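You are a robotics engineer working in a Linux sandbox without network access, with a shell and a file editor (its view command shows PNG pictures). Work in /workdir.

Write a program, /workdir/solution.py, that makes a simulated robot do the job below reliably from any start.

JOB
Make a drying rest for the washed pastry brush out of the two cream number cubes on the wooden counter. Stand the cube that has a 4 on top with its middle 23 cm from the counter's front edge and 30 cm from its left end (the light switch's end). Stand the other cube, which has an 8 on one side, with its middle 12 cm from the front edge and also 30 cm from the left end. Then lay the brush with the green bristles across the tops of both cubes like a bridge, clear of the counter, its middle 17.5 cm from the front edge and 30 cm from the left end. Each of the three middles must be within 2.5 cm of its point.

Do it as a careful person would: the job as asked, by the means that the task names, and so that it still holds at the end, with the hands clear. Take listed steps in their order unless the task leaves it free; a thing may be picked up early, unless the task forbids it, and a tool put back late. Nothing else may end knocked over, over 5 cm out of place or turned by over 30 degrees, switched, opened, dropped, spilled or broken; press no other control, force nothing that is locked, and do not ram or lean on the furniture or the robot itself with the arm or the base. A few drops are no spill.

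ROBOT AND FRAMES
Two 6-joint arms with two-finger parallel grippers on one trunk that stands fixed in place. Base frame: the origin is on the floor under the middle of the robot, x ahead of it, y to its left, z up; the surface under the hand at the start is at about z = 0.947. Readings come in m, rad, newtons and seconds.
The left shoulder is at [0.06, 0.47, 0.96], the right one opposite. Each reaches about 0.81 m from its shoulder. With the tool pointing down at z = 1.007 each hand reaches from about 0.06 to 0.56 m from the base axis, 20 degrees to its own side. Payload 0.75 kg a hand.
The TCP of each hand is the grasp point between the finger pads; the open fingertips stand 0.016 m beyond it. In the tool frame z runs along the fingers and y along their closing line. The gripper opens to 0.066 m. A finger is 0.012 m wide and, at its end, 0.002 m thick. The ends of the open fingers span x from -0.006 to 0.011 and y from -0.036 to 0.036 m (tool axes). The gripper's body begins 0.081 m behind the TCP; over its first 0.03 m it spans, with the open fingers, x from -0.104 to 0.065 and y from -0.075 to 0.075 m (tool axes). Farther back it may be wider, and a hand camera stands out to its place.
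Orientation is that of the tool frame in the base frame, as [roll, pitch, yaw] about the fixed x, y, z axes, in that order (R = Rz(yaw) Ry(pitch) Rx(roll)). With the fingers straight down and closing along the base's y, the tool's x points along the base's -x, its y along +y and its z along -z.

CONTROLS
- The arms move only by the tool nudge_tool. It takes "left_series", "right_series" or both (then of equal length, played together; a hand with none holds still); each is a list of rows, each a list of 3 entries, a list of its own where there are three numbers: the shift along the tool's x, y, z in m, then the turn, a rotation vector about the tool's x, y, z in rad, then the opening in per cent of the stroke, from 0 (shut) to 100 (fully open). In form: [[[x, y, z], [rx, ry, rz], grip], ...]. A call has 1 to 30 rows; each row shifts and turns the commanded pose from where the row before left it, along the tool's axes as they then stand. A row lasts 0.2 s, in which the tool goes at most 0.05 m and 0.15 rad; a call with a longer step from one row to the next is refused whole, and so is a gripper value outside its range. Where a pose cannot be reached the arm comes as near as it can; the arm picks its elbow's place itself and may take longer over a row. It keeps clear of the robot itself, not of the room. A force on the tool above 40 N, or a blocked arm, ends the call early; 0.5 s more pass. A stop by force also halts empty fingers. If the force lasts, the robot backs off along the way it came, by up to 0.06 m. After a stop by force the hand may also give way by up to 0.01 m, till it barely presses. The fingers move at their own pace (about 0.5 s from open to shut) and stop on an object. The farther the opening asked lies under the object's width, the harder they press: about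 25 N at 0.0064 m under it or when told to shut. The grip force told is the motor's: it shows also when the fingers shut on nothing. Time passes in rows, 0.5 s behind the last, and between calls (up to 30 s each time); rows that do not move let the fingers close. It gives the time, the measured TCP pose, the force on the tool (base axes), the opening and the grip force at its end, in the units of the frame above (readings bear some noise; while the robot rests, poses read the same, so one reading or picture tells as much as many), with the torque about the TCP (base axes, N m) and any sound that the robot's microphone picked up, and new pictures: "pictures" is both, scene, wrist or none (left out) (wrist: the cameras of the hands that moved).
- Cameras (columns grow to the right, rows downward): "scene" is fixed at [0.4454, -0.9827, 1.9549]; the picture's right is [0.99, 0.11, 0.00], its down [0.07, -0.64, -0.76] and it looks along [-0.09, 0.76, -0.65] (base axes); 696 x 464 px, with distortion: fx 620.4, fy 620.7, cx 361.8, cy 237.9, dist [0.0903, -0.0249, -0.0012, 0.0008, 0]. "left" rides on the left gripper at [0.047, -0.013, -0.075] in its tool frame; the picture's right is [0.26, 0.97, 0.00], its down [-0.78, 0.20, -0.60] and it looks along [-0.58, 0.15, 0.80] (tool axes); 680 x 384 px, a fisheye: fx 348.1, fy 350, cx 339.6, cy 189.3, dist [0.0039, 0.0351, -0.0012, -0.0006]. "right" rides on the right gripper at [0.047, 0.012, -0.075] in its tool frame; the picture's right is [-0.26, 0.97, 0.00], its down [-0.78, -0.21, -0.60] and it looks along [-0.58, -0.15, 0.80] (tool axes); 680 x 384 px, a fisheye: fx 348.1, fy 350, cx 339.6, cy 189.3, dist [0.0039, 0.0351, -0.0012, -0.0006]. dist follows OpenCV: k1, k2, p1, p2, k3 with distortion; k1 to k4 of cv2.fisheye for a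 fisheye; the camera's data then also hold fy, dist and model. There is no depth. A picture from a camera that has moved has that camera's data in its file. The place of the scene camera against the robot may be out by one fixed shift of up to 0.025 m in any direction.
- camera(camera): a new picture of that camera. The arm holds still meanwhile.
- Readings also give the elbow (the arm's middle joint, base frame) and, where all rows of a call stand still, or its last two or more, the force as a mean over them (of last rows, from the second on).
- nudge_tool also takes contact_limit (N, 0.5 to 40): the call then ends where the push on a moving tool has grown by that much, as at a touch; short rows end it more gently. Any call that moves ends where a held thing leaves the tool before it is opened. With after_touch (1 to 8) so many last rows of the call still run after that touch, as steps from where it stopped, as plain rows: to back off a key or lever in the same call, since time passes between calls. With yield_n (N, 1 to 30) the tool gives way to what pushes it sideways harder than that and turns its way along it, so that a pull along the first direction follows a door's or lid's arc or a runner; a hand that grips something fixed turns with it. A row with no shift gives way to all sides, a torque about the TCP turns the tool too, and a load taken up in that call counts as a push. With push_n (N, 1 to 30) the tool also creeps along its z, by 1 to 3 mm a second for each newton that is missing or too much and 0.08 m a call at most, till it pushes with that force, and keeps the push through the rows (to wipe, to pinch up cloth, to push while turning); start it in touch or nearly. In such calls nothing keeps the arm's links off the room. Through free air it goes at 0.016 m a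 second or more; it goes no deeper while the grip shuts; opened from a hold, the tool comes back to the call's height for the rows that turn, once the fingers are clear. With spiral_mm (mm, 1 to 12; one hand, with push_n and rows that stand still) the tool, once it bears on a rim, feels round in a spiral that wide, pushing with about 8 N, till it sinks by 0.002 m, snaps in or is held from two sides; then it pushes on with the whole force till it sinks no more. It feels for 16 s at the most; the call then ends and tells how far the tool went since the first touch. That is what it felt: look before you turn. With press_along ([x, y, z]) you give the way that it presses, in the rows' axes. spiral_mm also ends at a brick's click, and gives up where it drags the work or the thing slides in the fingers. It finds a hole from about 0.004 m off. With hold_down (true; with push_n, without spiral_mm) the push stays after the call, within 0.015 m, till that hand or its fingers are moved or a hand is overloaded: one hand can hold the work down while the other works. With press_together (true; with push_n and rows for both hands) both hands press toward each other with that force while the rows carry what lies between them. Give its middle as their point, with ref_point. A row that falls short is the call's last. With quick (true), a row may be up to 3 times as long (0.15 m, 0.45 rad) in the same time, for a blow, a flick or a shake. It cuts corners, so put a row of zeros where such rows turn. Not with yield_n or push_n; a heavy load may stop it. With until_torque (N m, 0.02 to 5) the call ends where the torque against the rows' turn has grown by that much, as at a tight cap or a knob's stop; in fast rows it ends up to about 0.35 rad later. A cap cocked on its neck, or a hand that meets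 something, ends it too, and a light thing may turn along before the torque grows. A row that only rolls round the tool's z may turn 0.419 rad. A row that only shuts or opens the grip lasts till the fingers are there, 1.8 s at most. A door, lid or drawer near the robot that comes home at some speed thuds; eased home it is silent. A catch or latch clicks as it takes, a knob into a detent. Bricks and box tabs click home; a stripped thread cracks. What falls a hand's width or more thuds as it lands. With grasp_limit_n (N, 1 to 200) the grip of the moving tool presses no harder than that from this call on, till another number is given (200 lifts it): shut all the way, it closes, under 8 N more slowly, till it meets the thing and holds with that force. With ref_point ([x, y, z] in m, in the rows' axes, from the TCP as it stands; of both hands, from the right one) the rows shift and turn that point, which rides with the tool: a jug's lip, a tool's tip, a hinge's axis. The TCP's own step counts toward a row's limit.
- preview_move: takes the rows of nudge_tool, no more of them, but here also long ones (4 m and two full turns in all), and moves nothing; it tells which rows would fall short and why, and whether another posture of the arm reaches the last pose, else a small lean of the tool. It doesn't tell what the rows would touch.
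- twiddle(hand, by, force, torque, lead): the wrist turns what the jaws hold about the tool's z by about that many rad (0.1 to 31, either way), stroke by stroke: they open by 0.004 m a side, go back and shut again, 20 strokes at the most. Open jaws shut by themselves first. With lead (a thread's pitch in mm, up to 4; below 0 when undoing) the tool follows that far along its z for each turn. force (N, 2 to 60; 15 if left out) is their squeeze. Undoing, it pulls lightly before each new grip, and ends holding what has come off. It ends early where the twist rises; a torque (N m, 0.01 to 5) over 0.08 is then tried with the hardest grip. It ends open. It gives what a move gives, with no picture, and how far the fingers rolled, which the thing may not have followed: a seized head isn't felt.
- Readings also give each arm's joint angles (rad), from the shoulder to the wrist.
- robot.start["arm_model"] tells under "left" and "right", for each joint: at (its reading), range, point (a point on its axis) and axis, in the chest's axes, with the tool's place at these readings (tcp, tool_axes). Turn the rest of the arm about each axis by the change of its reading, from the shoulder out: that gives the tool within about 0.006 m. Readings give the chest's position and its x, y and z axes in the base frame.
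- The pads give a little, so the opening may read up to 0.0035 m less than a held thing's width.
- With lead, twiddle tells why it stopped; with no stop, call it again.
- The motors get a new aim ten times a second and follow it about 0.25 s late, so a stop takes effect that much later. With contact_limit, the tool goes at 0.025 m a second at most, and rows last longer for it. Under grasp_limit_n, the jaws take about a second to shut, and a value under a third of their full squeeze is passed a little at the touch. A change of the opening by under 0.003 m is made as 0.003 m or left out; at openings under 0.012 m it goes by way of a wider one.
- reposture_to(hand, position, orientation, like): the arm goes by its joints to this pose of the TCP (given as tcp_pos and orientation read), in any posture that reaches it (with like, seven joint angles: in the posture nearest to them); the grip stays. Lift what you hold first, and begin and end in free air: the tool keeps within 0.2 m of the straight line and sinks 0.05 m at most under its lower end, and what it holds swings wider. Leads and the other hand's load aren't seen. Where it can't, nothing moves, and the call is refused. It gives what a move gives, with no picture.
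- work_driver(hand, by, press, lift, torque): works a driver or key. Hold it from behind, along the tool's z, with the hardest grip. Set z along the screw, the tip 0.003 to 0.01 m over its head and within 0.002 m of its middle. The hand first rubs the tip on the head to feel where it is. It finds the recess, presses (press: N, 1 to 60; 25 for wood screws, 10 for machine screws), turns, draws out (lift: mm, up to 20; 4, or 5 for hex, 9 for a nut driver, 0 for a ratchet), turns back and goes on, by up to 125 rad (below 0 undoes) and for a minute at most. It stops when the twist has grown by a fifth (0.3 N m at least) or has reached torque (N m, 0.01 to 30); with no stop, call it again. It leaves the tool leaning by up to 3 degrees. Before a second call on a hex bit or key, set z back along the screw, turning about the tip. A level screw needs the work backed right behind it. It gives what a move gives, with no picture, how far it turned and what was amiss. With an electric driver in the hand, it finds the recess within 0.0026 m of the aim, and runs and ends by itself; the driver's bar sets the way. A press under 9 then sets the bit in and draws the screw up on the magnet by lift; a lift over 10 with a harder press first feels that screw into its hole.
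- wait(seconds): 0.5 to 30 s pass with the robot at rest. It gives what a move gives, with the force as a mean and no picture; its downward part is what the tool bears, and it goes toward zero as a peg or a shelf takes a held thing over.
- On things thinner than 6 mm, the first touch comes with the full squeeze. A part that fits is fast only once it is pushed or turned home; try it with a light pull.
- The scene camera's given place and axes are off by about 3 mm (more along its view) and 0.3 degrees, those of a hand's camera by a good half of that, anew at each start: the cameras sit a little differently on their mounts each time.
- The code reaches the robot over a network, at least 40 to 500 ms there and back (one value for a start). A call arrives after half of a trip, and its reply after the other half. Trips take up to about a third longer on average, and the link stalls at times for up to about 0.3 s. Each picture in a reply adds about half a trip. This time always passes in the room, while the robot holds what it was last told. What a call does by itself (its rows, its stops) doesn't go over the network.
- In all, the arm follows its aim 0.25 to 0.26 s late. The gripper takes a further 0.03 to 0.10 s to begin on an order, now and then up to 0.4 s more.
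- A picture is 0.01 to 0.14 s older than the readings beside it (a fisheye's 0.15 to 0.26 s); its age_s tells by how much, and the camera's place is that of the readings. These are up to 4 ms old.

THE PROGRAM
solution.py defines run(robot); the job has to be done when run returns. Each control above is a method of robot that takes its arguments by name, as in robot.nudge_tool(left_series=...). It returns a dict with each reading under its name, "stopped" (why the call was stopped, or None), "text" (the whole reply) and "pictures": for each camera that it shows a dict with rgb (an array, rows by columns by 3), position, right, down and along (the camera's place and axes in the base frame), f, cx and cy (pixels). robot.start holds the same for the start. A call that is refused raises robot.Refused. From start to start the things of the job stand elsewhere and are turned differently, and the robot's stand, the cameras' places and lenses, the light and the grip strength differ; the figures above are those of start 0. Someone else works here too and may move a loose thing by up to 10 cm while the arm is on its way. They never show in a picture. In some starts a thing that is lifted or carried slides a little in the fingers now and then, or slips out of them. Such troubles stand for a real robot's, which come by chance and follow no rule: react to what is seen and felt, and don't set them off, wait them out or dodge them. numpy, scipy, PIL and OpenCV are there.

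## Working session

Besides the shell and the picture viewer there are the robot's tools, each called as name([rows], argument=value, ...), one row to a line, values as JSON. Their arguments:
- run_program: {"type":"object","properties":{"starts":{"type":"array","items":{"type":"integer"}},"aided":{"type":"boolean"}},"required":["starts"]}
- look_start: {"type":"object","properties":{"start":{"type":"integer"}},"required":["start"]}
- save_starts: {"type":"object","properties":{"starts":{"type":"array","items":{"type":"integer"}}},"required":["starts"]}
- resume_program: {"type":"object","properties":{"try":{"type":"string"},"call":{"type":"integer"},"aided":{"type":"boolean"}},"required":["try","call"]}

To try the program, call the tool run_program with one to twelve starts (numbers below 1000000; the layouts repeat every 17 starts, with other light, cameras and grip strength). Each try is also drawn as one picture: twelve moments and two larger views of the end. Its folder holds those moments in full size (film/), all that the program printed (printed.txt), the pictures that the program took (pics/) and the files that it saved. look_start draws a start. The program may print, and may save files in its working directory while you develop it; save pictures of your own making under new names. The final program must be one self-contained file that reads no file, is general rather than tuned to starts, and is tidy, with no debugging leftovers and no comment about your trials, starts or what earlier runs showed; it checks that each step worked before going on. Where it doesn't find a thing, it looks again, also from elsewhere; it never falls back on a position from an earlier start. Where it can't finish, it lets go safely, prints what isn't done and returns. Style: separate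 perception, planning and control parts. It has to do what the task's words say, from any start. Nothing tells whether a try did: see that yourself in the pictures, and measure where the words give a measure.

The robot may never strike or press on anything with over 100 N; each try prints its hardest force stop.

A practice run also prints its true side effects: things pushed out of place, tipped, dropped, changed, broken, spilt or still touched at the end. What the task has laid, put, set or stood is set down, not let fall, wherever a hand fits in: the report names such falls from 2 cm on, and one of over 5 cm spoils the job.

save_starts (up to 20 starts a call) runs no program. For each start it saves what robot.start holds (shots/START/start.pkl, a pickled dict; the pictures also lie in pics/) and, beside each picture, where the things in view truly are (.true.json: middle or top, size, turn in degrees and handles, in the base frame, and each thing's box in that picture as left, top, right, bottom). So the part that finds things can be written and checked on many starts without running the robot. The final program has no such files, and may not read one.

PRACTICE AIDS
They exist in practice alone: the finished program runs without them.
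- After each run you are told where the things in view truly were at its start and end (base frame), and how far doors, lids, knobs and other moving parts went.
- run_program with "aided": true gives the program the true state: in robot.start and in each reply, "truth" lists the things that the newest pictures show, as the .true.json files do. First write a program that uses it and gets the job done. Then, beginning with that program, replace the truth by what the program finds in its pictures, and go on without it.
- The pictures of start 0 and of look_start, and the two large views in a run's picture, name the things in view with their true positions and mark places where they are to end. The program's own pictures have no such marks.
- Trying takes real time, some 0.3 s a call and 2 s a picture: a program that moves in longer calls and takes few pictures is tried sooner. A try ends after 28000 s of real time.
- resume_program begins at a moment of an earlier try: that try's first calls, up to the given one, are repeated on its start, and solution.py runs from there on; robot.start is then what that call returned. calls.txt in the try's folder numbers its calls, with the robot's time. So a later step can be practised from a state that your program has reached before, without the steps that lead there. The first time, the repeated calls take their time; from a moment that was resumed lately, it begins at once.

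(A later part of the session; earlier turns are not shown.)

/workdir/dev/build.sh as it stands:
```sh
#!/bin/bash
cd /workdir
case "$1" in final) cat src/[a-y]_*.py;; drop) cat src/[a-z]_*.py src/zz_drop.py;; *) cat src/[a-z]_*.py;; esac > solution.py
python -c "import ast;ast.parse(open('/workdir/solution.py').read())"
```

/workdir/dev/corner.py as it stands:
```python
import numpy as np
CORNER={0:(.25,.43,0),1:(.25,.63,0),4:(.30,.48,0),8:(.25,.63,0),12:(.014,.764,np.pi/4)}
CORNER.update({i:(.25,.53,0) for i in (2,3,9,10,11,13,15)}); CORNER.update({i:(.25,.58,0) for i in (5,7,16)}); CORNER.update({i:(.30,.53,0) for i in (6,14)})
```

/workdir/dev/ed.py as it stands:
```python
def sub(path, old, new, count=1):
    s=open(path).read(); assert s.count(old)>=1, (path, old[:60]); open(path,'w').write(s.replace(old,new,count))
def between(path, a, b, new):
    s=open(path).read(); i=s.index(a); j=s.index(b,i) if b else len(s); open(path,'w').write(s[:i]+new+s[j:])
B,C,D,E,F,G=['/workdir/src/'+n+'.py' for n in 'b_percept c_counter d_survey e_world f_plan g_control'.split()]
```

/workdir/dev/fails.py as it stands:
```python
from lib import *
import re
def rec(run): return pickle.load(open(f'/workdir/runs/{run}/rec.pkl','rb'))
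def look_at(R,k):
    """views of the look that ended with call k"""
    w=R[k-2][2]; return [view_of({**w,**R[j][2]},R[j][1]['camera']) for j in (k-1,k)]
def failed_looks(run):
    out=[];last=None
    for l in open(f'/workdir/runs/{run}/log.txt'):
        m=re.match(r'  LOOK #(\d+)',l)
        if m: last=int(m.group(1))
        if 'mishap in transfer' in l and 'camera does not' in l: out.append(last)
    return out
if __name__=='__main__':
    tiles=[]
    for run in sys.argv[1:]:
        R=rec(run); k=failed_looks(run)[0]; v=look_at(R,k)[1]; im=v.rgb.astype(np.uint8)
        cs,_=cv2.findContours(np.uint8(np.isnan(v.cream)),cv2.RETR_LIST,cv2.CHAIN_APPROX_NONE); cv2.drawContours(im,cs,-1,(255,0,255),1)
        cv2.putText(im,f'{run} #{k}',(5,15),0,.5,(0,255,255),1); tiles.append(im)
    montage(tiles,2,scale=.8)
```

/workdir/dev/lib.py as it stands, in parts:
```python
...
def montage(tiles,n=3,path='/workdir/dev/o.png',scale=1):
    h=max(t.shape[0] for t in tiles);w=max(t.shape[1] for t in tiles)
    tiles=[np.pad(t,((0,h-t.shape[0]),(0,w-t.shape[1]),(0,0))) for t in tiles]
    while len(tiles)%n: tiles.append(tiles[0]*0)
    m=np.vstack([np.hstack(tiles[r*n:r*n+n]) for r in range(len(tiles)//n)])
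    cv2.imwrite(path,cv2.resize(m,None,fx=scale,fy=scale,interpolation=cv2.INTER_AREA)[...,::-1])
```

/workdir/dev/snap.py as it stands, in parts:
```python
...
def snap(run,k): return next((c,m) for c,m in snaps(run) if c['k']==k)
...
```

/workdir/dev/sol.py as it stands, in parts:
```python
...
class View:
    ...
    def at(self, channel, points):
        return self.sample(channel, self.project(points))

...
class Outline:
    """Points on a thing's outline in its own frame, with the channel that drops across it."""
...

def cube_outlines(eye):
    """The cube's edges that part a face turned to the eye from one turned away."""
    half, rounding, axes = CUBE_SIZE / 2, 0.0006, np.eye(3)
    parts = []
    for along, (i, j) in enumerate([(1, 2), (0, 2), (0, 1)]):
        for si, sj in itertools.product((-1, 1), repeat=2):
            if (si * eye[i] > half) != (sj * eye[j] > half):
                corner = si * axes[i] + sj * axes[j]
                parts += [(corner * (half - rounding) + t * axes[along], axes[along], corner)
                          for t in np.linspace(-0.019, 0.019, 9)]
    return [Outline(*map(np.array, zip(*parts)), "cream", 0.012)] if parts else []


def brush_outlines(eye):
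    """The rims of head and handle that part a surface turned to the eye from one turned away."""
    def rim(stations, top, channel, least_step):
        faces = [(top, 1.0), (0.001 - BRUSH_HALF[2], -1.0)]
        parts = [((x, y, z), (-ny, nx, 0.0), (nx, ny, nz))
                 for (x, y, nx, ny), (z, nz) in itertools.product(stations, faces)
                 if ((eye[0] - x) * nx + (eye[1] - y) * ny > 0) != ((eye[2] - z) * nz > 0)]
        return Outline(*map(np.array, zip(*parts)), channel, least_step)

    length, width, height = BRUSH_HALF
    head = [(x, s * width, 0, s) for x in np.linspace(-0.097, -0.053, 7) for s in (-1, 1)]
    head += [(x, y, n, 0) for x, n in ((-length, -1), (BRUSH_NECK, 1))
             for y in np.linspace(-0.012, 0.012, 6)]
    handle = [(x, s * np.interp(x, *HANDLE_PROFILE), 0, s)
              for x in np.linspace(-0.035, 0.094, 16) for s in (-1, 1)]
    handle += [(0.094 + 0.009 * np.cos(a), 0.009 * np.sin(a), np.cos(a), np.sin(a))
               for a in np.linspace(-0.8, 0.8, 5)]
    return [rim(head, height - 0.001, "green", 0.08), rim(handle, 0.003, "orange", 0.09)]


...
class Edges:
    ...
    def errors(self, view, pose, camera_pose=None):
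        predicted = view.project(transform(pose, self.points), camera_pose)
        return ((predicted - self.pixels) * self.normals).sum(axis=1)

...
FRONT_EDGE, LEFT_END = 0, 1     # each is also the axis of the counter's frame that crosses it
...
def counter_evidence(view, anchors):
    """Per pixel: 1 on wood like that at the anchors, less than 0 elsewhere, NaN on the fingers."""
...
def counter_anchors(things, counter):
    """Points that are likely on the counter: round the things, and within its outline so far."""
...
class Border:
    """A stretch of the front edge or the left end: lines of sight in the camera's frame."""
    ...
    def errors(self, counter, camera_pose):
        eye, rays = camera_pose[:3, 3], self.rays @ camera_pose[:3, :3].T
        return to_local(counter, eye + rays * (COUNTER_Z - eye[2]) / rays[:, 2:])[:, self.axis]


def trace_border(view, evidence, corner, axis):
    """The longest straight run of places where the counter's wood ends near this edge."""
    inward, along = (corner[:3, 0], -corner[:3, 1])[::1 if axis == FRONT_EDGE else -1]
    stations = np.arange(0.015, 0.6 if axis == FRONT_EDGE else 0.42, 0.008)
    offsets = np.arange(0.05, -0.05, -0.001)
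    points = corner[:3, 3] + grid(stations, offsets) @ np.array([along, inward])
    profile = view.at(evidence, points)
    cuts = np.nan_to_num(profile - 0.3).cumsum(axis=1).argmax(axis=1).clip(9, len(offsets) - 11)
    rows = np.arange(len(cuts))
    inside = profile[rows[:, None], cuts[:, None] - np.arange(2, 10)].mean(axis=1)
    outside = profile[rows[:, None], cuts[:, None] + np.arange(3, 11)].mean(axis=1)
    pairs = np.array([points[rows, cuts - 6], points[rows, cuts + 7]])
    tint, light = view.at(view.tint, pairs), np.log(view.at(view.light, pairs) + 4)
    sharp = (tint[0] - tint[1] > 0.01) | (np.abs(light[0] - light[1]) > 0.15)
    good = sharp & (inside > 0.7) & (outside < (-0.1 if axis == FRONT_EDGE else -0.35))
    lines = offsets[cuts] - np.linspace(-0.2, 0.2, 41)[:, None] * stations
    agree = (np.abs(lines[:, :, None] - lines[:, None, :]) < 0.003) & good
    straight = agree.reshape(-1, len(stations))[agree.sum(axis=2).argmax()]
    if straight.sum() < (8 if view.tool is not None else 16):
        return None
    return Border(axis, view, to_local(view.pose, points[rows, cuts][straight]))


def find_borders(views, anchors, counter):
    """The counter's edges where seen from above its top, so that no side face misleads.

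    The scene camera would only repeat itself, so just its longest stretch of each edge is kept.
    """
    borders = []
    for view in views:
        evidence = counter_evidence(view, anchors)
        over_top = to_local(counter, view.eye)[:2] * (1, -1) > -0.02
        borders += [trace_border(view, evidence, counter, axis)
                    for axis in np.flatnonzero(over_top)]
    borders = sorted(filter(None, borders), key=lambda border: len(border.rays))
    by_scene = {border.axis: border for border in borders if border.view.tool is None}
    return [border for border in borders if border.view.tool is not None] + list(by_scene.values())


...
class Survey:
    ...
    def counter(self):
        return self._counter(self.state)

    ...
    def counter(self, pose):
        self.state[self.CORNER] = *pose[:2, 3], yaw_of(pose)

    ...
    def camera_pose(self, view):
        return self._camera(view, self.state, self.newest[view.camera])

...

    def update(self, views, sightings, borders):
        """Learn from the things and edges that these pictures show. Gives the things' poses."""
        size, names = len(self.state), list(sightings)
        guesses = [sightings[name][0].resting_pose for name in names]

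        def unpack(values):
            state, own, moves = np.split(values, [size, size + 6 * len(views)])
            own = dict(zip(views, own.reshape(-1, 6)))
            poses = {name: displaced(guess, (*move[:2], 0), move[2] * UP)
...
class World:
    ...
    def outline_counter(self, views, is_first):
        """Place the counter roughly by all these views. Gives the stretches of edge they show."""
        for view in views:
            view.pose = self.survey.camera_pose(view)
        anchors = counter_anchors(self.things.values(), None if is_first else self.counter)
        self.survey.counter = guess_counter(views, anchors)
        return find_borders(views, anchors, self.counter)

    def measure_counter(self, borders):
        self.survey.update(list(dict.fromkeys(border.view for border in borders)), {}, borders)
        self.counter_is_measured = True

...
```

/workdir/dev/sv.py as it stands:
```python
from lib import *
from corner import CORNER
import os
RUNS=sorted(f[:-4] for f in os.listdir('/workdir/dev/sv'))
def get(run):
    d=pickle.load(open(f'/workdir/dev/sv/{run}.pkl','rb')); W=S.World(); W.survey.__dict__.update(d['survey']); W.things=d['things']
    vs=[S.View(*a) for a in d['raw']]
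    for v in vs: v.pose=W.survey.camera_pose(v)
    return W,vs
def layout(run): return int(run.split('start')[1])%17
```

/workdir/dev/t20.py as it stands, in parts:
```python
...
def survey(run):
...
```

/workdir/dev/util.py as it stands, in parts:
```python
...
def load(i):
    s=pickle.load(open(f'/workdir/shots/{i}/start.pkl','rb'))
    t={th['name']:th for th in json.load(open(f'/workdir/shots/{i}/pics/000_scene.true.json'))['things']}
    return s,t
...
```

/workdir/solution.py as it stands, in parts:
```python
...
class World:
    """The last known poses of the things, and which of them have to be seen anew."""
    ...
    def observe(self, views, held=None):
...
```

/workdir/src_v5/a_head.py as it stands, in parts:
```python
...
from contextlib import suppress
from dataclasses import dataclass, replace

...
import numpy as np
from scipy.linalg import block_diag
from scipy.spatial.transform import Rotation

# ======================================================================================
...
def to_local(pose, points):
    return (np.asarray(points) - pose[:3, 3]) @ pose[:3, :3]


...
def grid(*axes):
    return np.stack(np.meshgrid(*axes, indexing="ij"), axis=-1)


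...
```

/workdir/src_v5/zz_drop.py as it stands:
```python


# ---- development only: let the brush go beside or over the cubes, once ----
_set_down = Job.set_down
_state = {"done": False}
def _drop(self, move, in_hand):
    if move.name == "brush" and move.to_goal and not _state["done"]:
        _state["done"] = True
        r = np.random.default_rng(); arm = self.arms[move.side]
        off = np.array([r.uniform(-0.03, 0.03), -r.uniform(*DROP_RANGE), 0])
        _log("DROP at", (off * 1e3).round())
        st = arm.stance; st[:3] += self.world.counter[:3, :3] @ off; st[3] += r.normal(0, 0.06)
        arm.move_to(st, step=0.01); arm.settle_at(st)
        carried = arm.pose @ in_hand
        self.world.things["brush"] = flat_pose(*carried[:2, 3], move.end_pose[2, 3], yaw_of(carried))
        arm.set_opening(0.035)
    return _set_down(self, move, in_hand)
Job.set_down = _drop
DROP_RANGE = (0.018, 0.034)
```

View /workdir/dev/o.png

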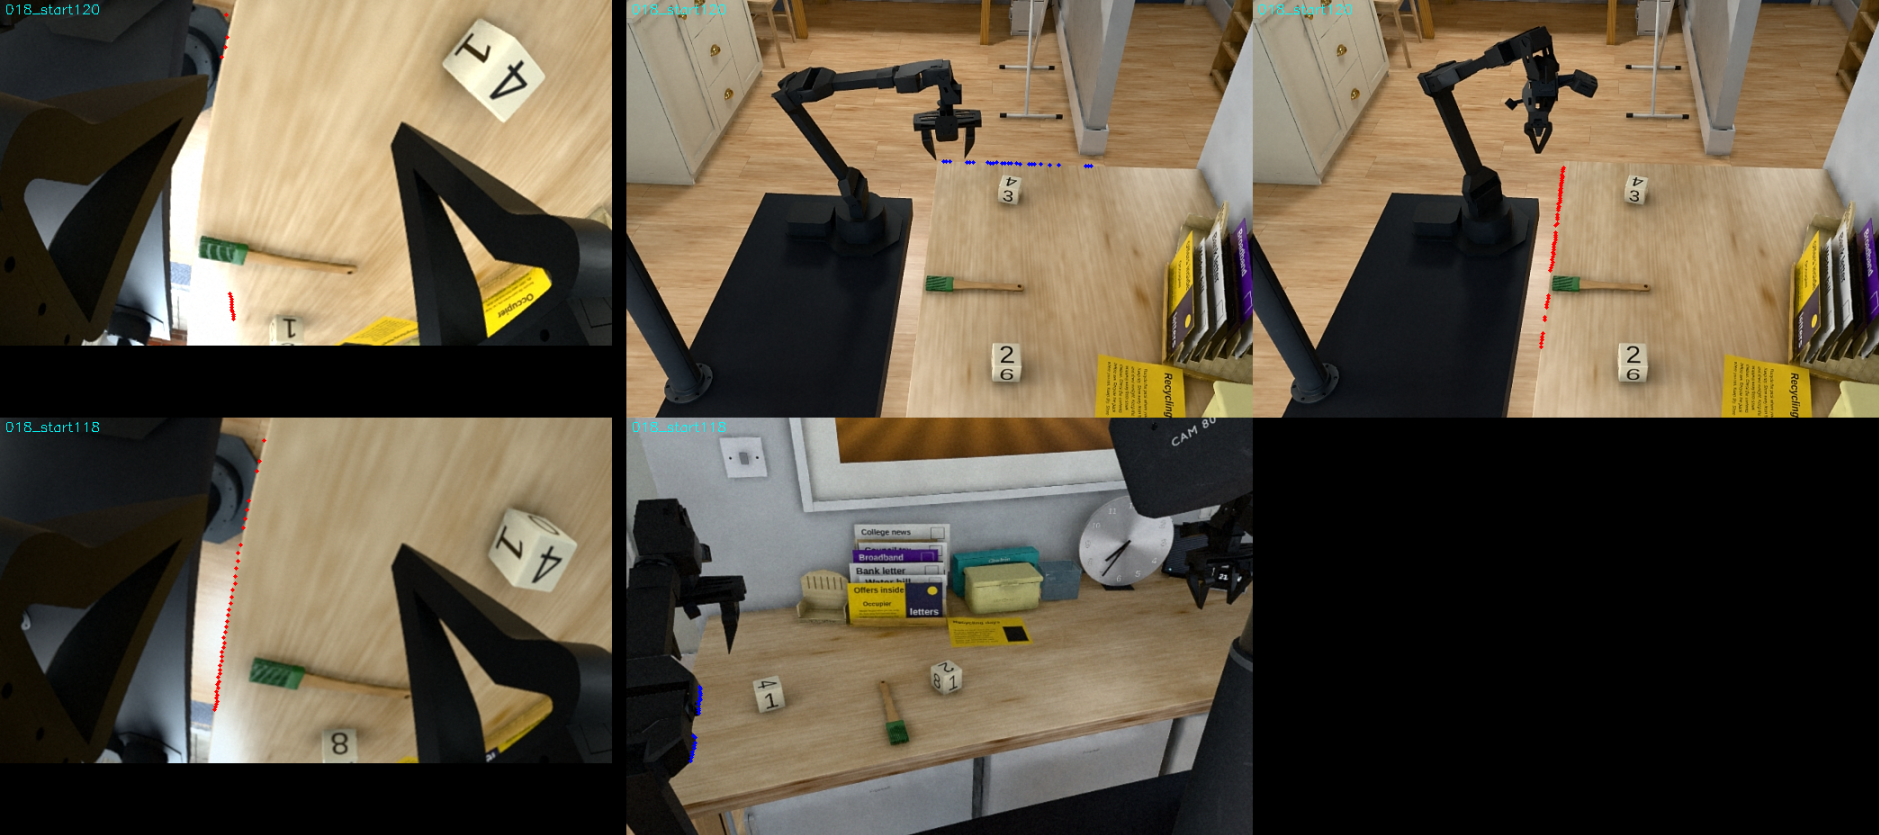

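```bash
cd /workdir/dev; cat > p1.py <<'EOF'
from ed import *
between(C,'def trace_border(','def find_borders(','''def colour_steps(view, evidence, points, inward, axis):
    """Per point, how plainly the counter's wood ends there; above 1 it is more than grain."""
    def band(channel, start):
        return np.mean([view.at(np.float32(channel), points + (start + shift) * inward)
                        for shift in (-0.003, -0.001, 0.001, 0.003)], axis=0)

    light = np.log(view.light + 4)
    steps = np.hypot(np.maximum(band(view.tint, 0.004) - band(view.tint, -0.004), 0) / 0.012,
                     (band(light, 0.004) - band(light, -0.004)) / 0.12)
    is_sound = (band(evidence, 0.008) > 0.5) & (band(view.light, 0.008) < 248)
    if axis == LEFT_END:    # only an arm is dark there
        is_sound &= band(view.is_dark, -0.008) < 0.1
    return np.nan_to_num(steps), is_sound


def trace_border(view, evidence, corner, axis):
    """The innermost long, straight colour step near this edge.

    Farther out, the robot's stand runs alongside, and the floor between can look like counter.
    """
    inward, along = (corner[:3, 0], -corner[:3, 1])[::1 if axis == FRONT_EDGE else -1]
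    places = grid(np.arange(0.015, 0.6 if axis == FRONT_EDGE else 0.42, 0.008),
                  np.arange(-0.06, 0.06, 0.001))
    points = corner[:3, 3] + places @ np.array([along, inward])
    steps, is_sound = colour_steps(view, evidence, points, inward, axis)
    on_step = is_sound & (steps > 1) & (steps == maximum_filter1d(steps, 13))
    (stations, offsets), least = places[on_step].T, 8 if view.tool is not None else 16
    best = np.zeros(len(stations), bool)
    lines = offsets - np.linspace(-0.2, 0.2, 41)[:, None] * stations
    for line in lines:
        runs = np.abs(line[:, None] - line) < 0.002
        if runs.sum(axis=1).max(initial=0) > best.sum():
            best = runs[runs.sum(axis=1).argmax()]
            inner = runs[line > line[best].mean() + 0.008]
    if best.sum() < least:
        return None
    if inner.sum(axis=1).max(initial=0) >= max(least, best.sum() / 2):
        best = inner[inner.sum(axis=1).argmax()]
    return Border(axis, view, to_local(view.pose, points[on_step][best]))


''')
sub('/workdir/src/a_head.py','from scipy.linalg import block_diag\n','from scipy.linalg import block_diag\nfrom scipy.ndimage import maximum_filter1d\n')
sub(B,'''        return Outline(*map(np.array, zip(*parts)), channel, least_step)
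''','''        return outlines_of(parts, channel, least_step)
''')
sub(B,'''    return [rim(head, height - 0.001, "green", 0.08), rim(handle, 0.003, "orange", 0.09)]''','''    return rim(head, height - 0.001, "green", 0.08) + rim(handle, 0.003, "orange", 0.09)''')
sub(B,'''    return [Outline(*map(np.array, zip(*parts)), "cream", 0.012)] if parts else []''','''    return outlines_of(parts, "cream", 0.012)''')
sub(B,'''def cube_outlines(eye):''','''def outlines_of(parts, channel, least_step):
    return [Outline(*map(np.array, zip(*parts)), channel, least_step)] if parts else []


def cube_outlines(eye):''')
EOF
python p1.py; time OMP_NUM_THREADS=1 timeout 300 python t23.py - all | awk '{print}' | tail -75 | cut -c1-130
```

```text
009_start34 [1. 5.] -0.0 l1a:13(1) l1b:17(1) l0a:20(1) l1c:39(1) l0d:40(1) s1:33(1) s0:65(1)
009_start35 [2. 5.] -0.3 l1a:11(2) l1b:16(1) l0d:31(1) l0b:33(1) l1c:37(2) s1:37(3) s0:56(1)
009_start36 [-3.  2.] 0.6 l1b:16(1) l0b:32(1) l0d:36(0) l1c:39(1)
009_start37 [-4.  1.] -0.2 l1b:19(1) l0d:21(1) l0b:33(2) l1c:38(1) s1:35(1) s0:70(1)
009_start38 [-3.  5.] -0.2 l1b:17(1) l1a:30(4) l0b:33(1) l1c:40(1) l0d:51(1) s1:39(1) s0:69(1)
009_start43 [-2.  1.] 0.3 l0b:17(1) l1b:19(1) l1a:26(1) l1c:30(4) l0d:41(1) s1:17(2) s0:74(1)
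009_start44 [-2.  2.] -0.2 l1b:21(2) l0b:34(1) l1c:39(0) l1a:40(1) l0d:50(1) s0:73(1)
009_start46 [1. 1.] -0.5 l1b:17(1) l0b:31(1) l1c:32(1) l0d:38(1) s1:26(1) s0:59(1)
009_start47 [4. 5.] 0.2 l0a:15(1) l1a:15(1) l1b:17(1) l0b:32(1) l1c:38(1) l0d:41(1) s1:19(1) s0:53(1)
009_start48 [0. 4.] -0.3 l1b:16(2) l0b:32(1) l1c:39(1) l0d:39(1) s1:36(1)
010_start39 [-2. -1.] 0.5 l1b:18(4) l1a:27(2) l0d:29(0) l0b:34(1) l1c:40(1) s1:41(1) s0:72(1)
010_start40 [-0.  2.] 0.3 l1a:14(1) l1b:15(3) l0d:28(1) l0b:32(2) l1c:38(1) s1:27(1) s0:62(1)
010_start41 [1. 2.] -0.2 l1b:17(1) l1a:18(1) l0b:35(1) l1c:38(2) l0d:42(0) s1:30(1) s0:65(1)
010_start42 [-1. -3.] 0.1 l0a:16(2) l1a:16(1) l1b:19(1) l0b:32(1) l0d:37(1) l1c:39(1) s0:66(1)
010_start45 [1. 6.] 0.5 l1a:17(2) l1b:18(1) l0b:29(1) l1c:37(1) l0d:48(1) s0:70(2)
010_start49 [-4.  1.] 0.4 l1b:18(2) l1a:31(1) l0d:31(1) l0b:33(1) l1c:40(1) s0:74(1)
010_start50 [1. 6.] 0.2 l1b:16(1) l0d:29(1) l0b:32(1) l1c:33(1) l1a:48(1) s1:30(1) s0:66(1)
010_start51 [3. 6.] 0.2 l1a:12(1) l1b:17(1) l0a:20(1) l0b:27(1) l0d:30(1) l1c:34(1) s1:29(1) s0:74(0)
010_start55 [-3.  1.] 0.4 l1b:17(1) l1a:20(2) l0b:31(1) l1c:38(1) l0d:50(1) s0:73(1)
010_start63 [-1.  1.] 0.1 l1a:13(1) l1b:17(1) l0b:31(1) l0d:37(1) l1c:38(1) s1:37(1)
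010_start65 [-1.  4.] -0.2 l1b:18(1) l0d:29(1) l0b:33(1) l1c:39(1) s1:22(1) s0:57(1)
010_start72 [-4.  4.] -0.5 l1b:19(1) l1a:22(2) l0b:31(1) l0d:36(1) l1c:39(1) s1:24(1) s0:57(1)
013_start52 [0. 4.] -0.8 l1a:10(1) l1b:11(2) l0d:32(1) l0b:37(1) l1c:37(2) s1:24(1) s0:62(2)
013_start53 [-2.  2.] 0.6 l1b:18(1) l0b:24(1) l1c:30(3) l0d:46(0) s1:37(2)
013_start54 [-2.  1.] -0.1 l0a:17(2) l1b:19(3) l1a:26(2) l1c:31(1) l0b:32(1) l0d:46(1) s0:45(2)
013_start56 [-3. -1.] 0.3 l1b:16(1) l1a:27(2) l0b:33(1) l0d:38(1) l1c:39(1) s0:61(1)
013_start57 [1. 2.] 0.2 l1b:17(2) l0b:35(2) l0d:36(1) l1c:37(2) s1:22(3) s0:65(1)
013_start58 [2. 3.] 0.2 l1b:19(1) l0b:35(1) l1c:38(1) l0d:40(1) s1:33(1) s0:68(1)
013_start59 [-1. -2.] -0.0 l1b:19(1) l1a:29(3) l0b:33(1) l1c:39(1) l0d:41(1) s1:18(1) s0:71(1)
013_start60 [-2.  3.] 0.5 l1b:17(2) l0b:25(1) l1c:40(2) l0d:46(0) s1:31(2)
013_start61 [-6. -0.] -0.6 l1b:17(2) l0b:30(3) l1c:31(1) l0d:44(1) s1:23(2) s0:70(2)
013_start62 [3. 8.] 0.2 l1b:18(1) l0b:34(1) l0d:34(0) l1c:39(1) s1:47(1)
013_start64 [2. 7.] 0.3 l1a:12(1) l1b:16(1) l0a:20(2) l0b:32(1) l1c:39(1) l0d:45(1) s0:69(1)
013_start66 [-2.  3.] 0.0 l0a:17(2) l1a:18(2) l1b:19(3) l0b:32(1) l1c:38(2) l0d:47(0) s1:17(1) s0:67(1)
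015_start102 [3. 5.] 0.0 l1b:17(1) l1c:37(1) l0d:42(1) s1:48(1) s0:74(1)
015_start103 [1. 2.] -1.0 l0a:14(1) l0b:14(2) l1b:16(2) l1a:19(1) l1c:36(2) l0d:36(1) s0:68(2)
015_start104 [-5. -0.] 0.1 l0a:16(1) l1a:16(1) l1b:18(2) l0b:33(2) l1c:40(1) l0d:47(1) s1:26(1) s0:74(1)
015_start105 [-2.  2.] -0.2 l1b:18(3) l0b:35(1) l1c:36(1) l0d:36(1) s1:21(1)
015_start109 [-1.  1.] -0.2 l1a:13(1) l0a:18(1) l1b:18(2) l0b:31(2) l1c:39(1) l0d:40(0) s1:27(1) s0:51(2)
016_start1 [1. 5.] -0.4 l0a:9(1) l1b:15(1) l1a:19(1) l1c:30(3) l0b:34(1) l0d:39(1) s1:26(3)
016_start12 [0. 2.] -0.1 l1b:17(1) l1c:31(1) l0b:32(1) l0d:43(1) s0:48(2) s1:45(1)
016_start13 [1. 3.] -0.3 l1b:17(1) l1a:18(1) l0b:31(1) l1c:35(1) l0d:43(1) s0:22(3)
016_start16 [-2.  4.] -0.5 l1b:17(1) l1a:24(2) l0b:32(1) l1c:37(1) l0d:44(1) s1:17(1) s0:65(1)
016_start18 [-0.  3.] -0.7 l0d:9(1) l0b:13(2) l1b:19(1) l1a:33(1) l1c:37(2) s1:30(1) s0:67(2)
016_start22 [-4. -4.] 0.8 l1b:15(4) l0b:31(1) l1c:41(3) l1a:45(1) l0d:50(1) s1:31(1)
016_start29 [2. 3.] 0.9 l1b:19(1) l0d:26(1) l0b:27(2) l1c:38(1) s1:19(1) s0:46(1)
016_start30 [3. 9.] 0.5 l1a:11(1) l1b:16(1) l0a:22(1) l0b:31(1) l1c:37(0) l0d:50(1) s1:27(1) s0:68(1)
016_start33 [-5.  3.] -1.0 l0a:8(1) l1b:17(1) l1a:28(1) l0b:33(2) l1c:38(1) l0d:39(3) s0:31(2)
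016_start5 [-3. -0.] -0.1 l1b:17(2) l0b:33(1) l1c:40(1) l0d:46(1) l1a:47(1) s1:35(1) s0:73(1)
017_start1 [1. 4.] -0.5 l0a:9(1) l1b:16(1) l1a:20(1) l1c:27(3) l0b:33(1) l0d:35(1) s1:27(3)
017_start10 [-4.  3.] 0.0 l1a:15(1) l1b:18(1) l1c:32(1) l0b:33(1) l0d:45(0) s0:74(1)
017_start12 [0. 2.] -0.0 l1b:17(1) l1c:31(1) l0b:32(1) l0d:42(1) s0:44(2) s1:44(1)
017_start13 [-1.  4.] -0.7 l1b:17(1) l1a:19(1) l0b:33(1) l1c:36(1) l0d:45(1) s0:23(2)
017_start16 [-2.  3.] -0.3 l1b:17(1) l1a:24(1) l0b:32(1) l1c:39(0) l0d:45(1) s1:17(1) s0:65(1)
017_start29 [2. 2.] 0.7 l1b:18(1) l0d:25(1) l0b:26(1) l1c:38(1) s1:18(1) s0:44(1)
017_start30 [2. 9.] 0.2 l1a:11(2) l1b:16(1) l0a:22(1) l0b:31(0) l1c:37(1) l0d:50(1) s1:28(1) s0:68(0)
017_start33 [-5.  4.] -1.0 l0a:8(1) l1b:17(1) l1a:28(1) l0b:33(1) l0d:38(2) l1c:39(1) s0:31(2)
017_start5 [-3.  0.] -0.1 l1b:18(2) l0b:33(1) l1c:39(1) l1a:46(1) l0d:46(1) s1:32(1) s0:73(0)
017_start9 [-3.  1.] -0.1 l0a:15(2) l1b:18(2) l1a:27(1) l0b:33(0) l1c:37(3) l0d:42(0) s1:38(2) s0:67(0)
018_start112 [-5.  1.] -0.2 l1a:19(1) l1b:19(3) l1c:30(2) l0b:32(2) l0d:46(1) s1:32(1) s0:72(1)
018_start113 [1. 8.] 0.5 l1a:14(1) l1b:17(1) l0b:32(0) l1c:39(1) l0d:41(1) s1:27(2) s0:71(2)
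018_start114 [2. 0.] 0.3 l1b:18(1) l0b:31(1) l1c:33(1) l0d:37(1) s1:19(1) s0:51(1)
018_start115 [1. 6.] 0.3 l1a:13(2) l1b:18(1) l0a:19(1) l0b:23(1) l1c:32(1) l0d:44(1) s1:22(1) s0:74(1)
018_start116 [-1.  3.] -0.3 l1a:12(2) l1b:18(1) l0b:33(1) l0d:36(2) l1c:39(1) s1:21(3) s0:60(1)
018_start117 [-3.  1.] 0.3 l1b:18(3) l1a:22(1) l0b:33(2) l1c:39(1) l0d:49(0) s1:36(1) s0:70(1)
018_start118 [2. 5.] -0.3 l1b:17(1) l1c:32(1) l0b:33(1) l0d:41(1) l1a:44(1)
018_start119 [2. 6.] -0.2 l1b:17(1) l1c:34(1) l0d:40(1) s0:74(0)
018_start120 [5. 4.] -0.1 l1a:10(4) l0d:10(2) l1b:16(3) l0b:26(2) l1c:34(2) s1:25(1) s0:55(1)
018_start121 [-3.  2.] 0.3 l0b:9(1) l1b:18(2) l1c:31(2) l0d:47(1) s1:34(2) s0:71(0)
018_start122 [-1.  1.] 0.3 l1b:15(1) l0b:26(1) l1c:37(1) l0d:45(1)
018_start123 [-3.  4.] -0.2 l1b:17(1) l1a:20(2) l0b:33(1) l1c:40(1) l0d:50(1) s1:20(2) s0:64(1)
mean [-0.7  2.8] rms [2.6 3.8] max [6. 9.] yaw rms 0.42 borders 6.492957746478873
real	0m55.442s
user	1m44.914s
sys	0m3.154s
```

```bash
cd /workdir/dev; cat > p2.py <<'EOF'
from ed import *
sub(C,'(band(evidence, 0.008) > 0.5)','(band(evidence, 0.008) > 0)')
sub('/workdir/src/a_head.py','from dataclasses import','from copy import deepcopy\nfrom dataclasses import')
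sub(E,'''        return find_borders(views, anchors, self.counter)

    def measure_counter(self, borders):
        self.survey.update(list(dict.fromkeys(border.view for border in borders)), {}, borders)
''','''        return self.survey.agreeing(find_borders(views, anchors, self.counter))

    def measure_counter(self, borders):
        self.survey.take_in(borders)
''')
sub(D,'''    def update(self, views, sightings, borders):''','''    def take_in(self, borders):
        self.update(list(dict.fromkeys(border.view for border in borders)), {}, borders)

    def agreeing(self, borders):
        """The stretches of edge that fit one and the same counter."""
        trial = deepcopy(self)
        trial.take_in(borders)
        return [border for border in borders if
                np.abs(border.errors(trial.counter, trial.camera_pose(border.view))).mean() < 0.008]

    def update(self, views, sightings, borders):''')
EOF
python p2.py; time OMP_NUM_THREADS=1 timeout 300 python t23.py - all > o23.txt; tail -1 o23.txt; grep -v 'l0b' o23.txt;  grep -v 'l0d' o23.txt; grep -E '\(([5-9]|[0-9][0-9])\)' o23.txt; grep -v s0 o23.txt
```

```text
mean [-0.7  2.8] rms [2.6 3.8] max [6. 9.] yaw rms 0.4 borders 6.492957746478873
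009_start34 [1. 5.] -0.0 l1a:13(1) l1b:17(1) l0a:20(1) l1c:39(1) l0d:41(1) s1:34(1) s0:65(1)
015_start102 [3. 5.] 0.0 l1b:17(1) l1c:37(1) l0d:42(1) s1:48(1) s0:74(1)
018_start119 [2. 6.] -0.2 l1b:17(1) l1c:34(1) l0d:40(1) s0:74(0)
mean [-0.7  2.8] rms [2.6 3.8] max [6. 9.] yaw rms 0.4 borders 6.492957746478873
mean [-0.7  2.8] rms [2.6 3.8] max [6. 9.] yaw rms 0.4 borders 6.492957746478873
009_start36 [-3.  2.] 0.6 l1b:16(1) l0b:32(1) l0d:36(0) l1c:39(1)
009_start48 [-0.  4.] -0.6 l1b:16(1) l0b:32(1) l1c:39(1) l0d:39(1) s1:39(1)
010_start63 [-1.  1.] 0.1 l1a:13(1) l1b:17(1) l0b:31(1) l0d:37(1) l1c:38(1) s1:40(1)
013_start53 [-2.  2.] 0.6 l1b:18(1) l0b:24(1) l1c:30(3) l0d:46(0) s1:37(2)
013_start60 [-2.  3.] 0.5 l1b:17(2) l0b:25(1) l1c:40(2) l0d:46(0) s1:31(2)
013_start62 [3. 8.] 0.2 l1b:18(1) l0b:34(1) l0d:34(0) l1c:39(1) s1:47(1)
015_start105 [-2.  2.] -0.2 l1b:18(3) l0b:35(1) l1c:36(1) l0d:37(1) s1:21(1)
016_start1 [1. 5.] -0.4 l0a:9(1) l1b:15(1) l1a:19(1) l1c:30(3) l0b:34(1) l0d:39(1) s1:26(3)
016_start22 [-4. -4.] 0.8 l1b:15(4) l0b:31(1) l1c:41(3) l1a:45(1) l0d:50(1) s1:31(1)
017_start1 [1. 4.] -0.5 l0a:9(1) l1b:16(1) l1a:20(1) l1c:27(3) l0b:33(1) l0d:36(1) s1:27(3)
018_start118 [2. 5.] -0.2 l1b:17(1) l1c:32(1) l0b:33(1) l0d:42(1) l1a:44(1)
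018_start122 [-1.  1.] 0.3 l1b:15(1) l0b:26(1) l1c:37(1) l0d:46(1)
mean [-0.7  2.8] rms [2.6 3.8] max [6. 9.] yaw rms 0.4 borders 6.492957746478873
real	1m1.385s
user	1m56.558s
sys	0m3.418s
```

```bash
cd /workdir/dev; cat > t25.py <<'EOF'
from sv import *
tiles=[]
for run in sys.argv[1:]:
    W,vs=get(run); b=W.outline_counter(vs,False); v=[v for v in vs if v.camera=='left'][1]
    ev=S.counter_evidence(v,S.counter_anchors(W.things.values(),W.counter))
    print(run,S.to_local(W.counter,v.eye).round(3), S.trace_border(v,ev,W.counter,0) is not None)
    tiles+=[v.rgb.astype(np.uint8),np.uint8(np.nan_to_num(ev)[...,None].repeat(3,2)*127+127)]
montage(tiles,2,scale=.7)
EOF
python t25.py 009_start34 015_start102 018_start119
```

```text
009_start34 [ 0.067 -0.298  0.231] False
015_start102 [ 0.064 -0.293  0.229] False
018_start119 [ 0.064 -0.295  0.229] False
```

View /workdir/dev/o.png

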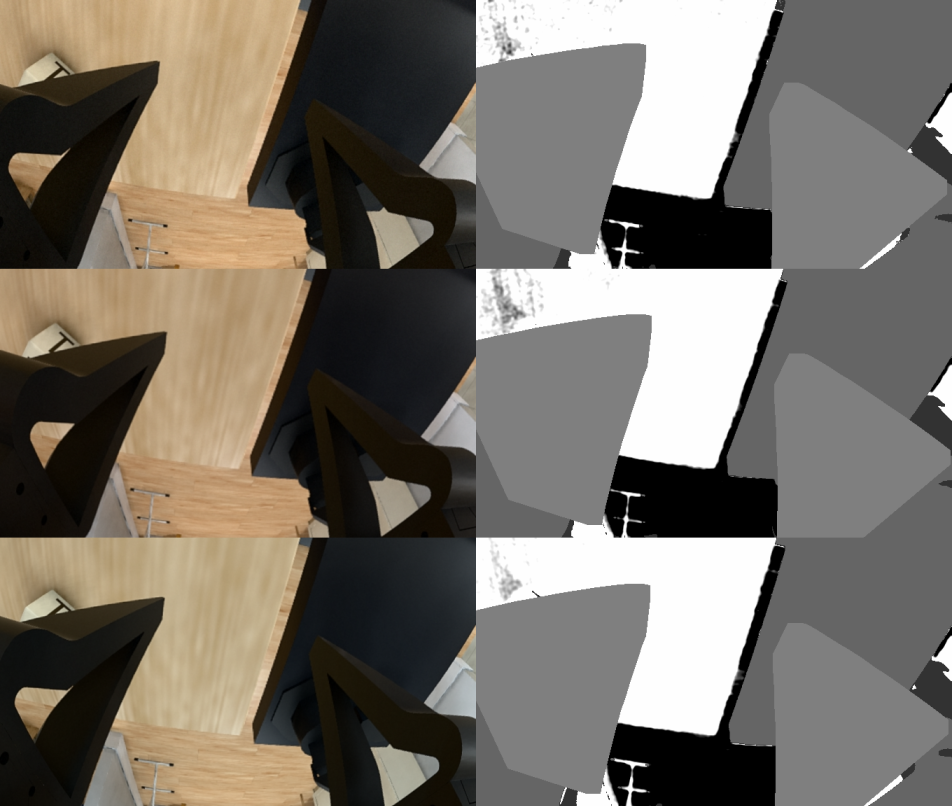

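```bash
cd /workdir/dev; sed -i 's/(band(evidence, 0.008) > 0)/(band(evidence, 0.008) > 0.5)/; s/maximum_filter1d(steps, 13)/maximum_filter1d(steps, 7)/' ../src/c_counter.py; OMP_NUM_THREADS=1 timeout 300 python t23.py - all > o23.txt; tail -1 o23.txt; echo; grep -v 'l0b' o23.txt;  grep -v 'l0d' o23.txt; grep -E '\(([5-9]|[0-9][0-9])\)' o23.txt; grep -E 'start(34|102|119|120|122|51) ' o23.txt
```

```text
mean [-0.6  2.8] rms [2.5 3.9] max [6. 9.] yaw rms 0.39 borders 6.507042253521127

015_start102 [3. 5.] 0.0 l1b:17(1) l1c:37(1) l0d:42(1) s1:48(1) s0:74(1)
mean [-0.6  2.8] rms [2.5 3.9] max [6. 9.] yaw rms 0.39 borders 6.507042253521127
mean [-0.6  2.8] rms [2.5 3.9] max [6. 9.] yaw rms 0.39 borders 6.507042253521127
009_start34 [2. 5.] -0.0 l1a:13(1) l1b:18(1) l0a:20(1) l0b:29(1) l1c:39(0) l0d:41(1) s1:33(1) s0:65(1)
010_start51 [3. 6.] 0.2 l1a:12(1) l1b:17(1) l0a:20(1) l0d:31(1) l0b:33(1) l1c:35(1) s1:29(1) s0:74(0)
015_start102 [3. 5.] 0.0 l1b:17(1) l1c:37(1) l0d:42(1) s1:48(1) s0:74(1)
018_start119 [3. 6.] -0.2 l1b:17(1) l0b:33(0) l1c:35(1) l0d:42(1) s0:74(0)
018_start120 [5. 4.] -0.1 l0d:11(2) l1b:16(2) l0b:27(2) l1c:34(1) s1:25(1) s0:55(1)
018_start122 [-1.  1.] 0.3 l1b:15(1) l0b:26(1) l1c:37(1) l0d:45(1)
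```

```bash
cd /workdir/dev; cat snap.py | head -30; cat > t26.py <<'EOF'
from fails import *
run='018_start119'; R=rec(run); SN=pickle.load(open(f'/workdir/runs/{run}/snap.pkl','rb'))
for s in SN[-3:]:
    W=S.World(); W.survey.__dict__.update(s['survey']); W.things=s['things']; W.counter_is_measured=s['measured']
    W.observe(look_at(R,s['k']),held=s['held']); print(s['k'],W.seen_by,{n:p[:3,3].round(3) for n,p in W.things.items()})
EOF
python t26.py; cd ..; dev/build.sh final; python dev/lint.py; awk 'length>100' solution.py; wc -l solution.py; sed -n '/^def colour_steps/,/^def find_borders/p' solution.py
```

```text
from fails import *
import os
TRUE={"four":"left date cube","eight":"right date cube","brush":"pastry brush"}
def snaps(run):
    R=rec(run); truth={}; upto=0
    for c in pickle.load(open(f'/workdir/runs/{run}/snap.pkl','rb')):
        k=c['k']
        for j in range(upto,k+1):
            for t in R[j][2].get('truth') or []: truth[t['name']]=t
        upto=k
        c['T']={n:S.flat_pose(*truth[v]['centre'],np.radians(truth[v]['yaw']+180)) for n,v in TRUE.items() if v in truth}
        def make(c=c,k=k):
            import copy
            W=S.World(); W.survey.__dict__.update(copy.deepcopy(c['survey'])); W.things=dict(c['things']); W.counter_is_measured=c['measured']
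            vs=look_at(R,k) if k else [view_of(R[0][2],x) for x in R[0][2]['pictures']]
            for v in vs: v.pose=W.survey.camera_pose(v)
            return W,vs
        yield c,make
def snap(run,k): return next((c,m) for c,m in snaps(run) if c['k']==k)
def crop(im,v,p,r=70,z=3):
    u=np.int32(v.project(p)); im=np.pad(im,((r,r),(r,r),(0,0))); u=np.clip(u,0,np.array(im.shape[1::-1])-2*r)
    return cv2.resize(im[u[1]:u[1]+2*r,u[0]:u[0]+2*r],None,fx=z,fy=z,interpolation=cv2.INTER_CUBIC)
56 {'four': {'scene'}, 'eight': {'scene', 'right'}, 'brush': {'scene', 'right'}} {'four': array([0.482, 0.135, 0.972]), 'eight': array([ 0.483, -0.215,  0.972]), 'brush': array([ 0.419, -0.101,  0.952])}
60 {'four': {'scene'}, 'eight': {'scene', 'right'}, 'brush': {'scene'}} {'four': array([0.482, 0.134, 0.972]), 'eight': array([ 0.483, -0.215,  0.972]), 'brush': array([ 0.419, -0.102,  0.952])}
66 {'four': {'scene'}, 'eight': {'scene', 'right'}, 'brush': {'scene', 'right'}} {'four': array([0.482, 0.135, 0.972]), 'eight': array([ 0.484, -0.215,  0.972]), 'brush': array([ 0.419, -0.101,  0.952])}
unused globals ['run']
attr never read {'green', 'orange'}
1719 solution.py
def colour_steps(view, evidence, points, inward, axis):
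    """Per point, how plainly the counter's wood ends there; above 1 it is more than grain."""
    def band(channel, start):
        return np.mean([view.at(np.float32(channel), points + (start + shift) * inward)
                        for shift in (-0.003, -0.001, 0.001, 0.003)], axis=0)

    light = np.log(view.light + 4)
    steps = np.hypot(np.maximum(band(view.tint, 0.004) - band(view.tint, -0.004), 0) / 0.012,
                     (band(light, 0.004) - band(light, -0.004)) / 0.12)
    is_sound = (band(evidence, 0.008) > 0.5) & (band(view.light, 0.008) < 248)
    if axis == LEFT_END:    # only an arm is dark there
        is_sound &= band(view.is_dark, -0.008) < 0.1
    return np.nan_to_num(steps), is_sound


def trace_border(view, evidence, corner, axis):
    """The innermost long, straight colour step near this edge.

    Farther out, the robot's stand runs alongside, and the floor between can look like counter.
    """
    inward, along = (corner[:3, 0], -corner[:3, 1])[::1 if axis == FRONT_EDGE else -1]
    places = grid(np.arange(0.015, 0.6 if axis == FRONT_EDGE else 0.42, 0.008),
                  np.arange(-0.06, 0.06, 0.001))
    points = corner[:3, 3] + places @ np.array([along, inward])
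    steps, is_sound = colour_steps(view, evidence, points, inward, axis)
    on_step = is_sound & (steps > 1) & (steps == maximum_filter1d(steps, 7))
    (stations, offsets), least = places[on_step].T, 8 if view.tool is not None else 16
    best = np.zeros(len(stations), bool)
    lines = offsets - np.linspace(-0.2, 0.2, 41)[:, None] * stations
    for line in lines:
        runs = np.abs(line[:, None] - line) < 0.002
        if runs.sum(axis=1).max(initial=0) > best.sum():
            best = runs[runs.sum(axis=1).argmax()]
            inner = runs[line > line[best].mean() + 0.008]
    if best.sum() < least:
        return None
    if inner.sum(axis=1).max(initial=0) >= max(least, best.sum() / 2):
        best = inner[inner.sum(axis=1).argmax()]
    return Border(axis, view, to_local(view.pose, points[on_step][best]))


def find_borders(views, anchors, counter):
```

```bash
cd /workdir/dev; cat > p3.py <<'EOF'
from ed import *
between(C,'def trace_border(','def find_borders(','''def straight_runs(stations, offsets):
    """The most places that lie on one line, and the most on a parallel line farther in."""
    def longest(runs):
        return max(runs, key=np.count_nonzero, default=np.zeros(len(stations), bool))

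    lines = offsets - np.linspace(-0.2, 0.2, 41)[:, None] * stations
    runs = np.abs(lines[:, :, None] - lines[:, None]) < 0.002
    slope = runs.sum(axis=2).max(axis=1).argmax()
    best = longest(runs[slope])
    return best, longest(runs[slope][lines[slope] > lines[slope][best].mean() + 0.008])


def trace_border(view, evidence, corner, axis):
    """The innermost long, straight colour step near this edge.

    Farther out, the robot's stand runs alongside, and the floor between can look like counter.
    """
    inward, along = (corner[:3, 0], -corner[:3, 1])[::1 if axis == FRONT_EDGE else -1]
    places = grid(np.arange(0.015, 0.6 if axis == FRONT_EDGE else 0.42, 0.008),
                  np.arange(-0.06, 0.06, 0.001))
    points = corner[:3, 3] + places @ np.array([along, inward])
    steps, is_sound = colour_steps(view, evidence, points, inward, axis)
    on_step = is_sound & (steps > 1) & (steps == maximum_filter1d(steps, 7))
    least = 8 if view.tool is not None else 16
    if on_step.sum() < least:
        return None
    best, inner = straight_runs(*places[on_step].T)
    edge = points[on_step][inner if inner.sum() >= max(least, best.sum() / 2) else best]
    return Border(axis, view, to_local(view.pose, edge)) if len(edge) >= least else None


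''')
EOF
python p3.py; time OMP_NUM_THREADS=1 timeout 300 python t23.py - all > o23b.txt; diff o23.txt o23b.txt && echo same; cd ..; dev/build.sh final; python dev/lint.py; awk 'length>100' solution.py
```

```text
same
unused globals ['run']
attr never read {'green', 'orange'}
real	0m54.910s
user	1m43.960s
sys	0m3.202s
```

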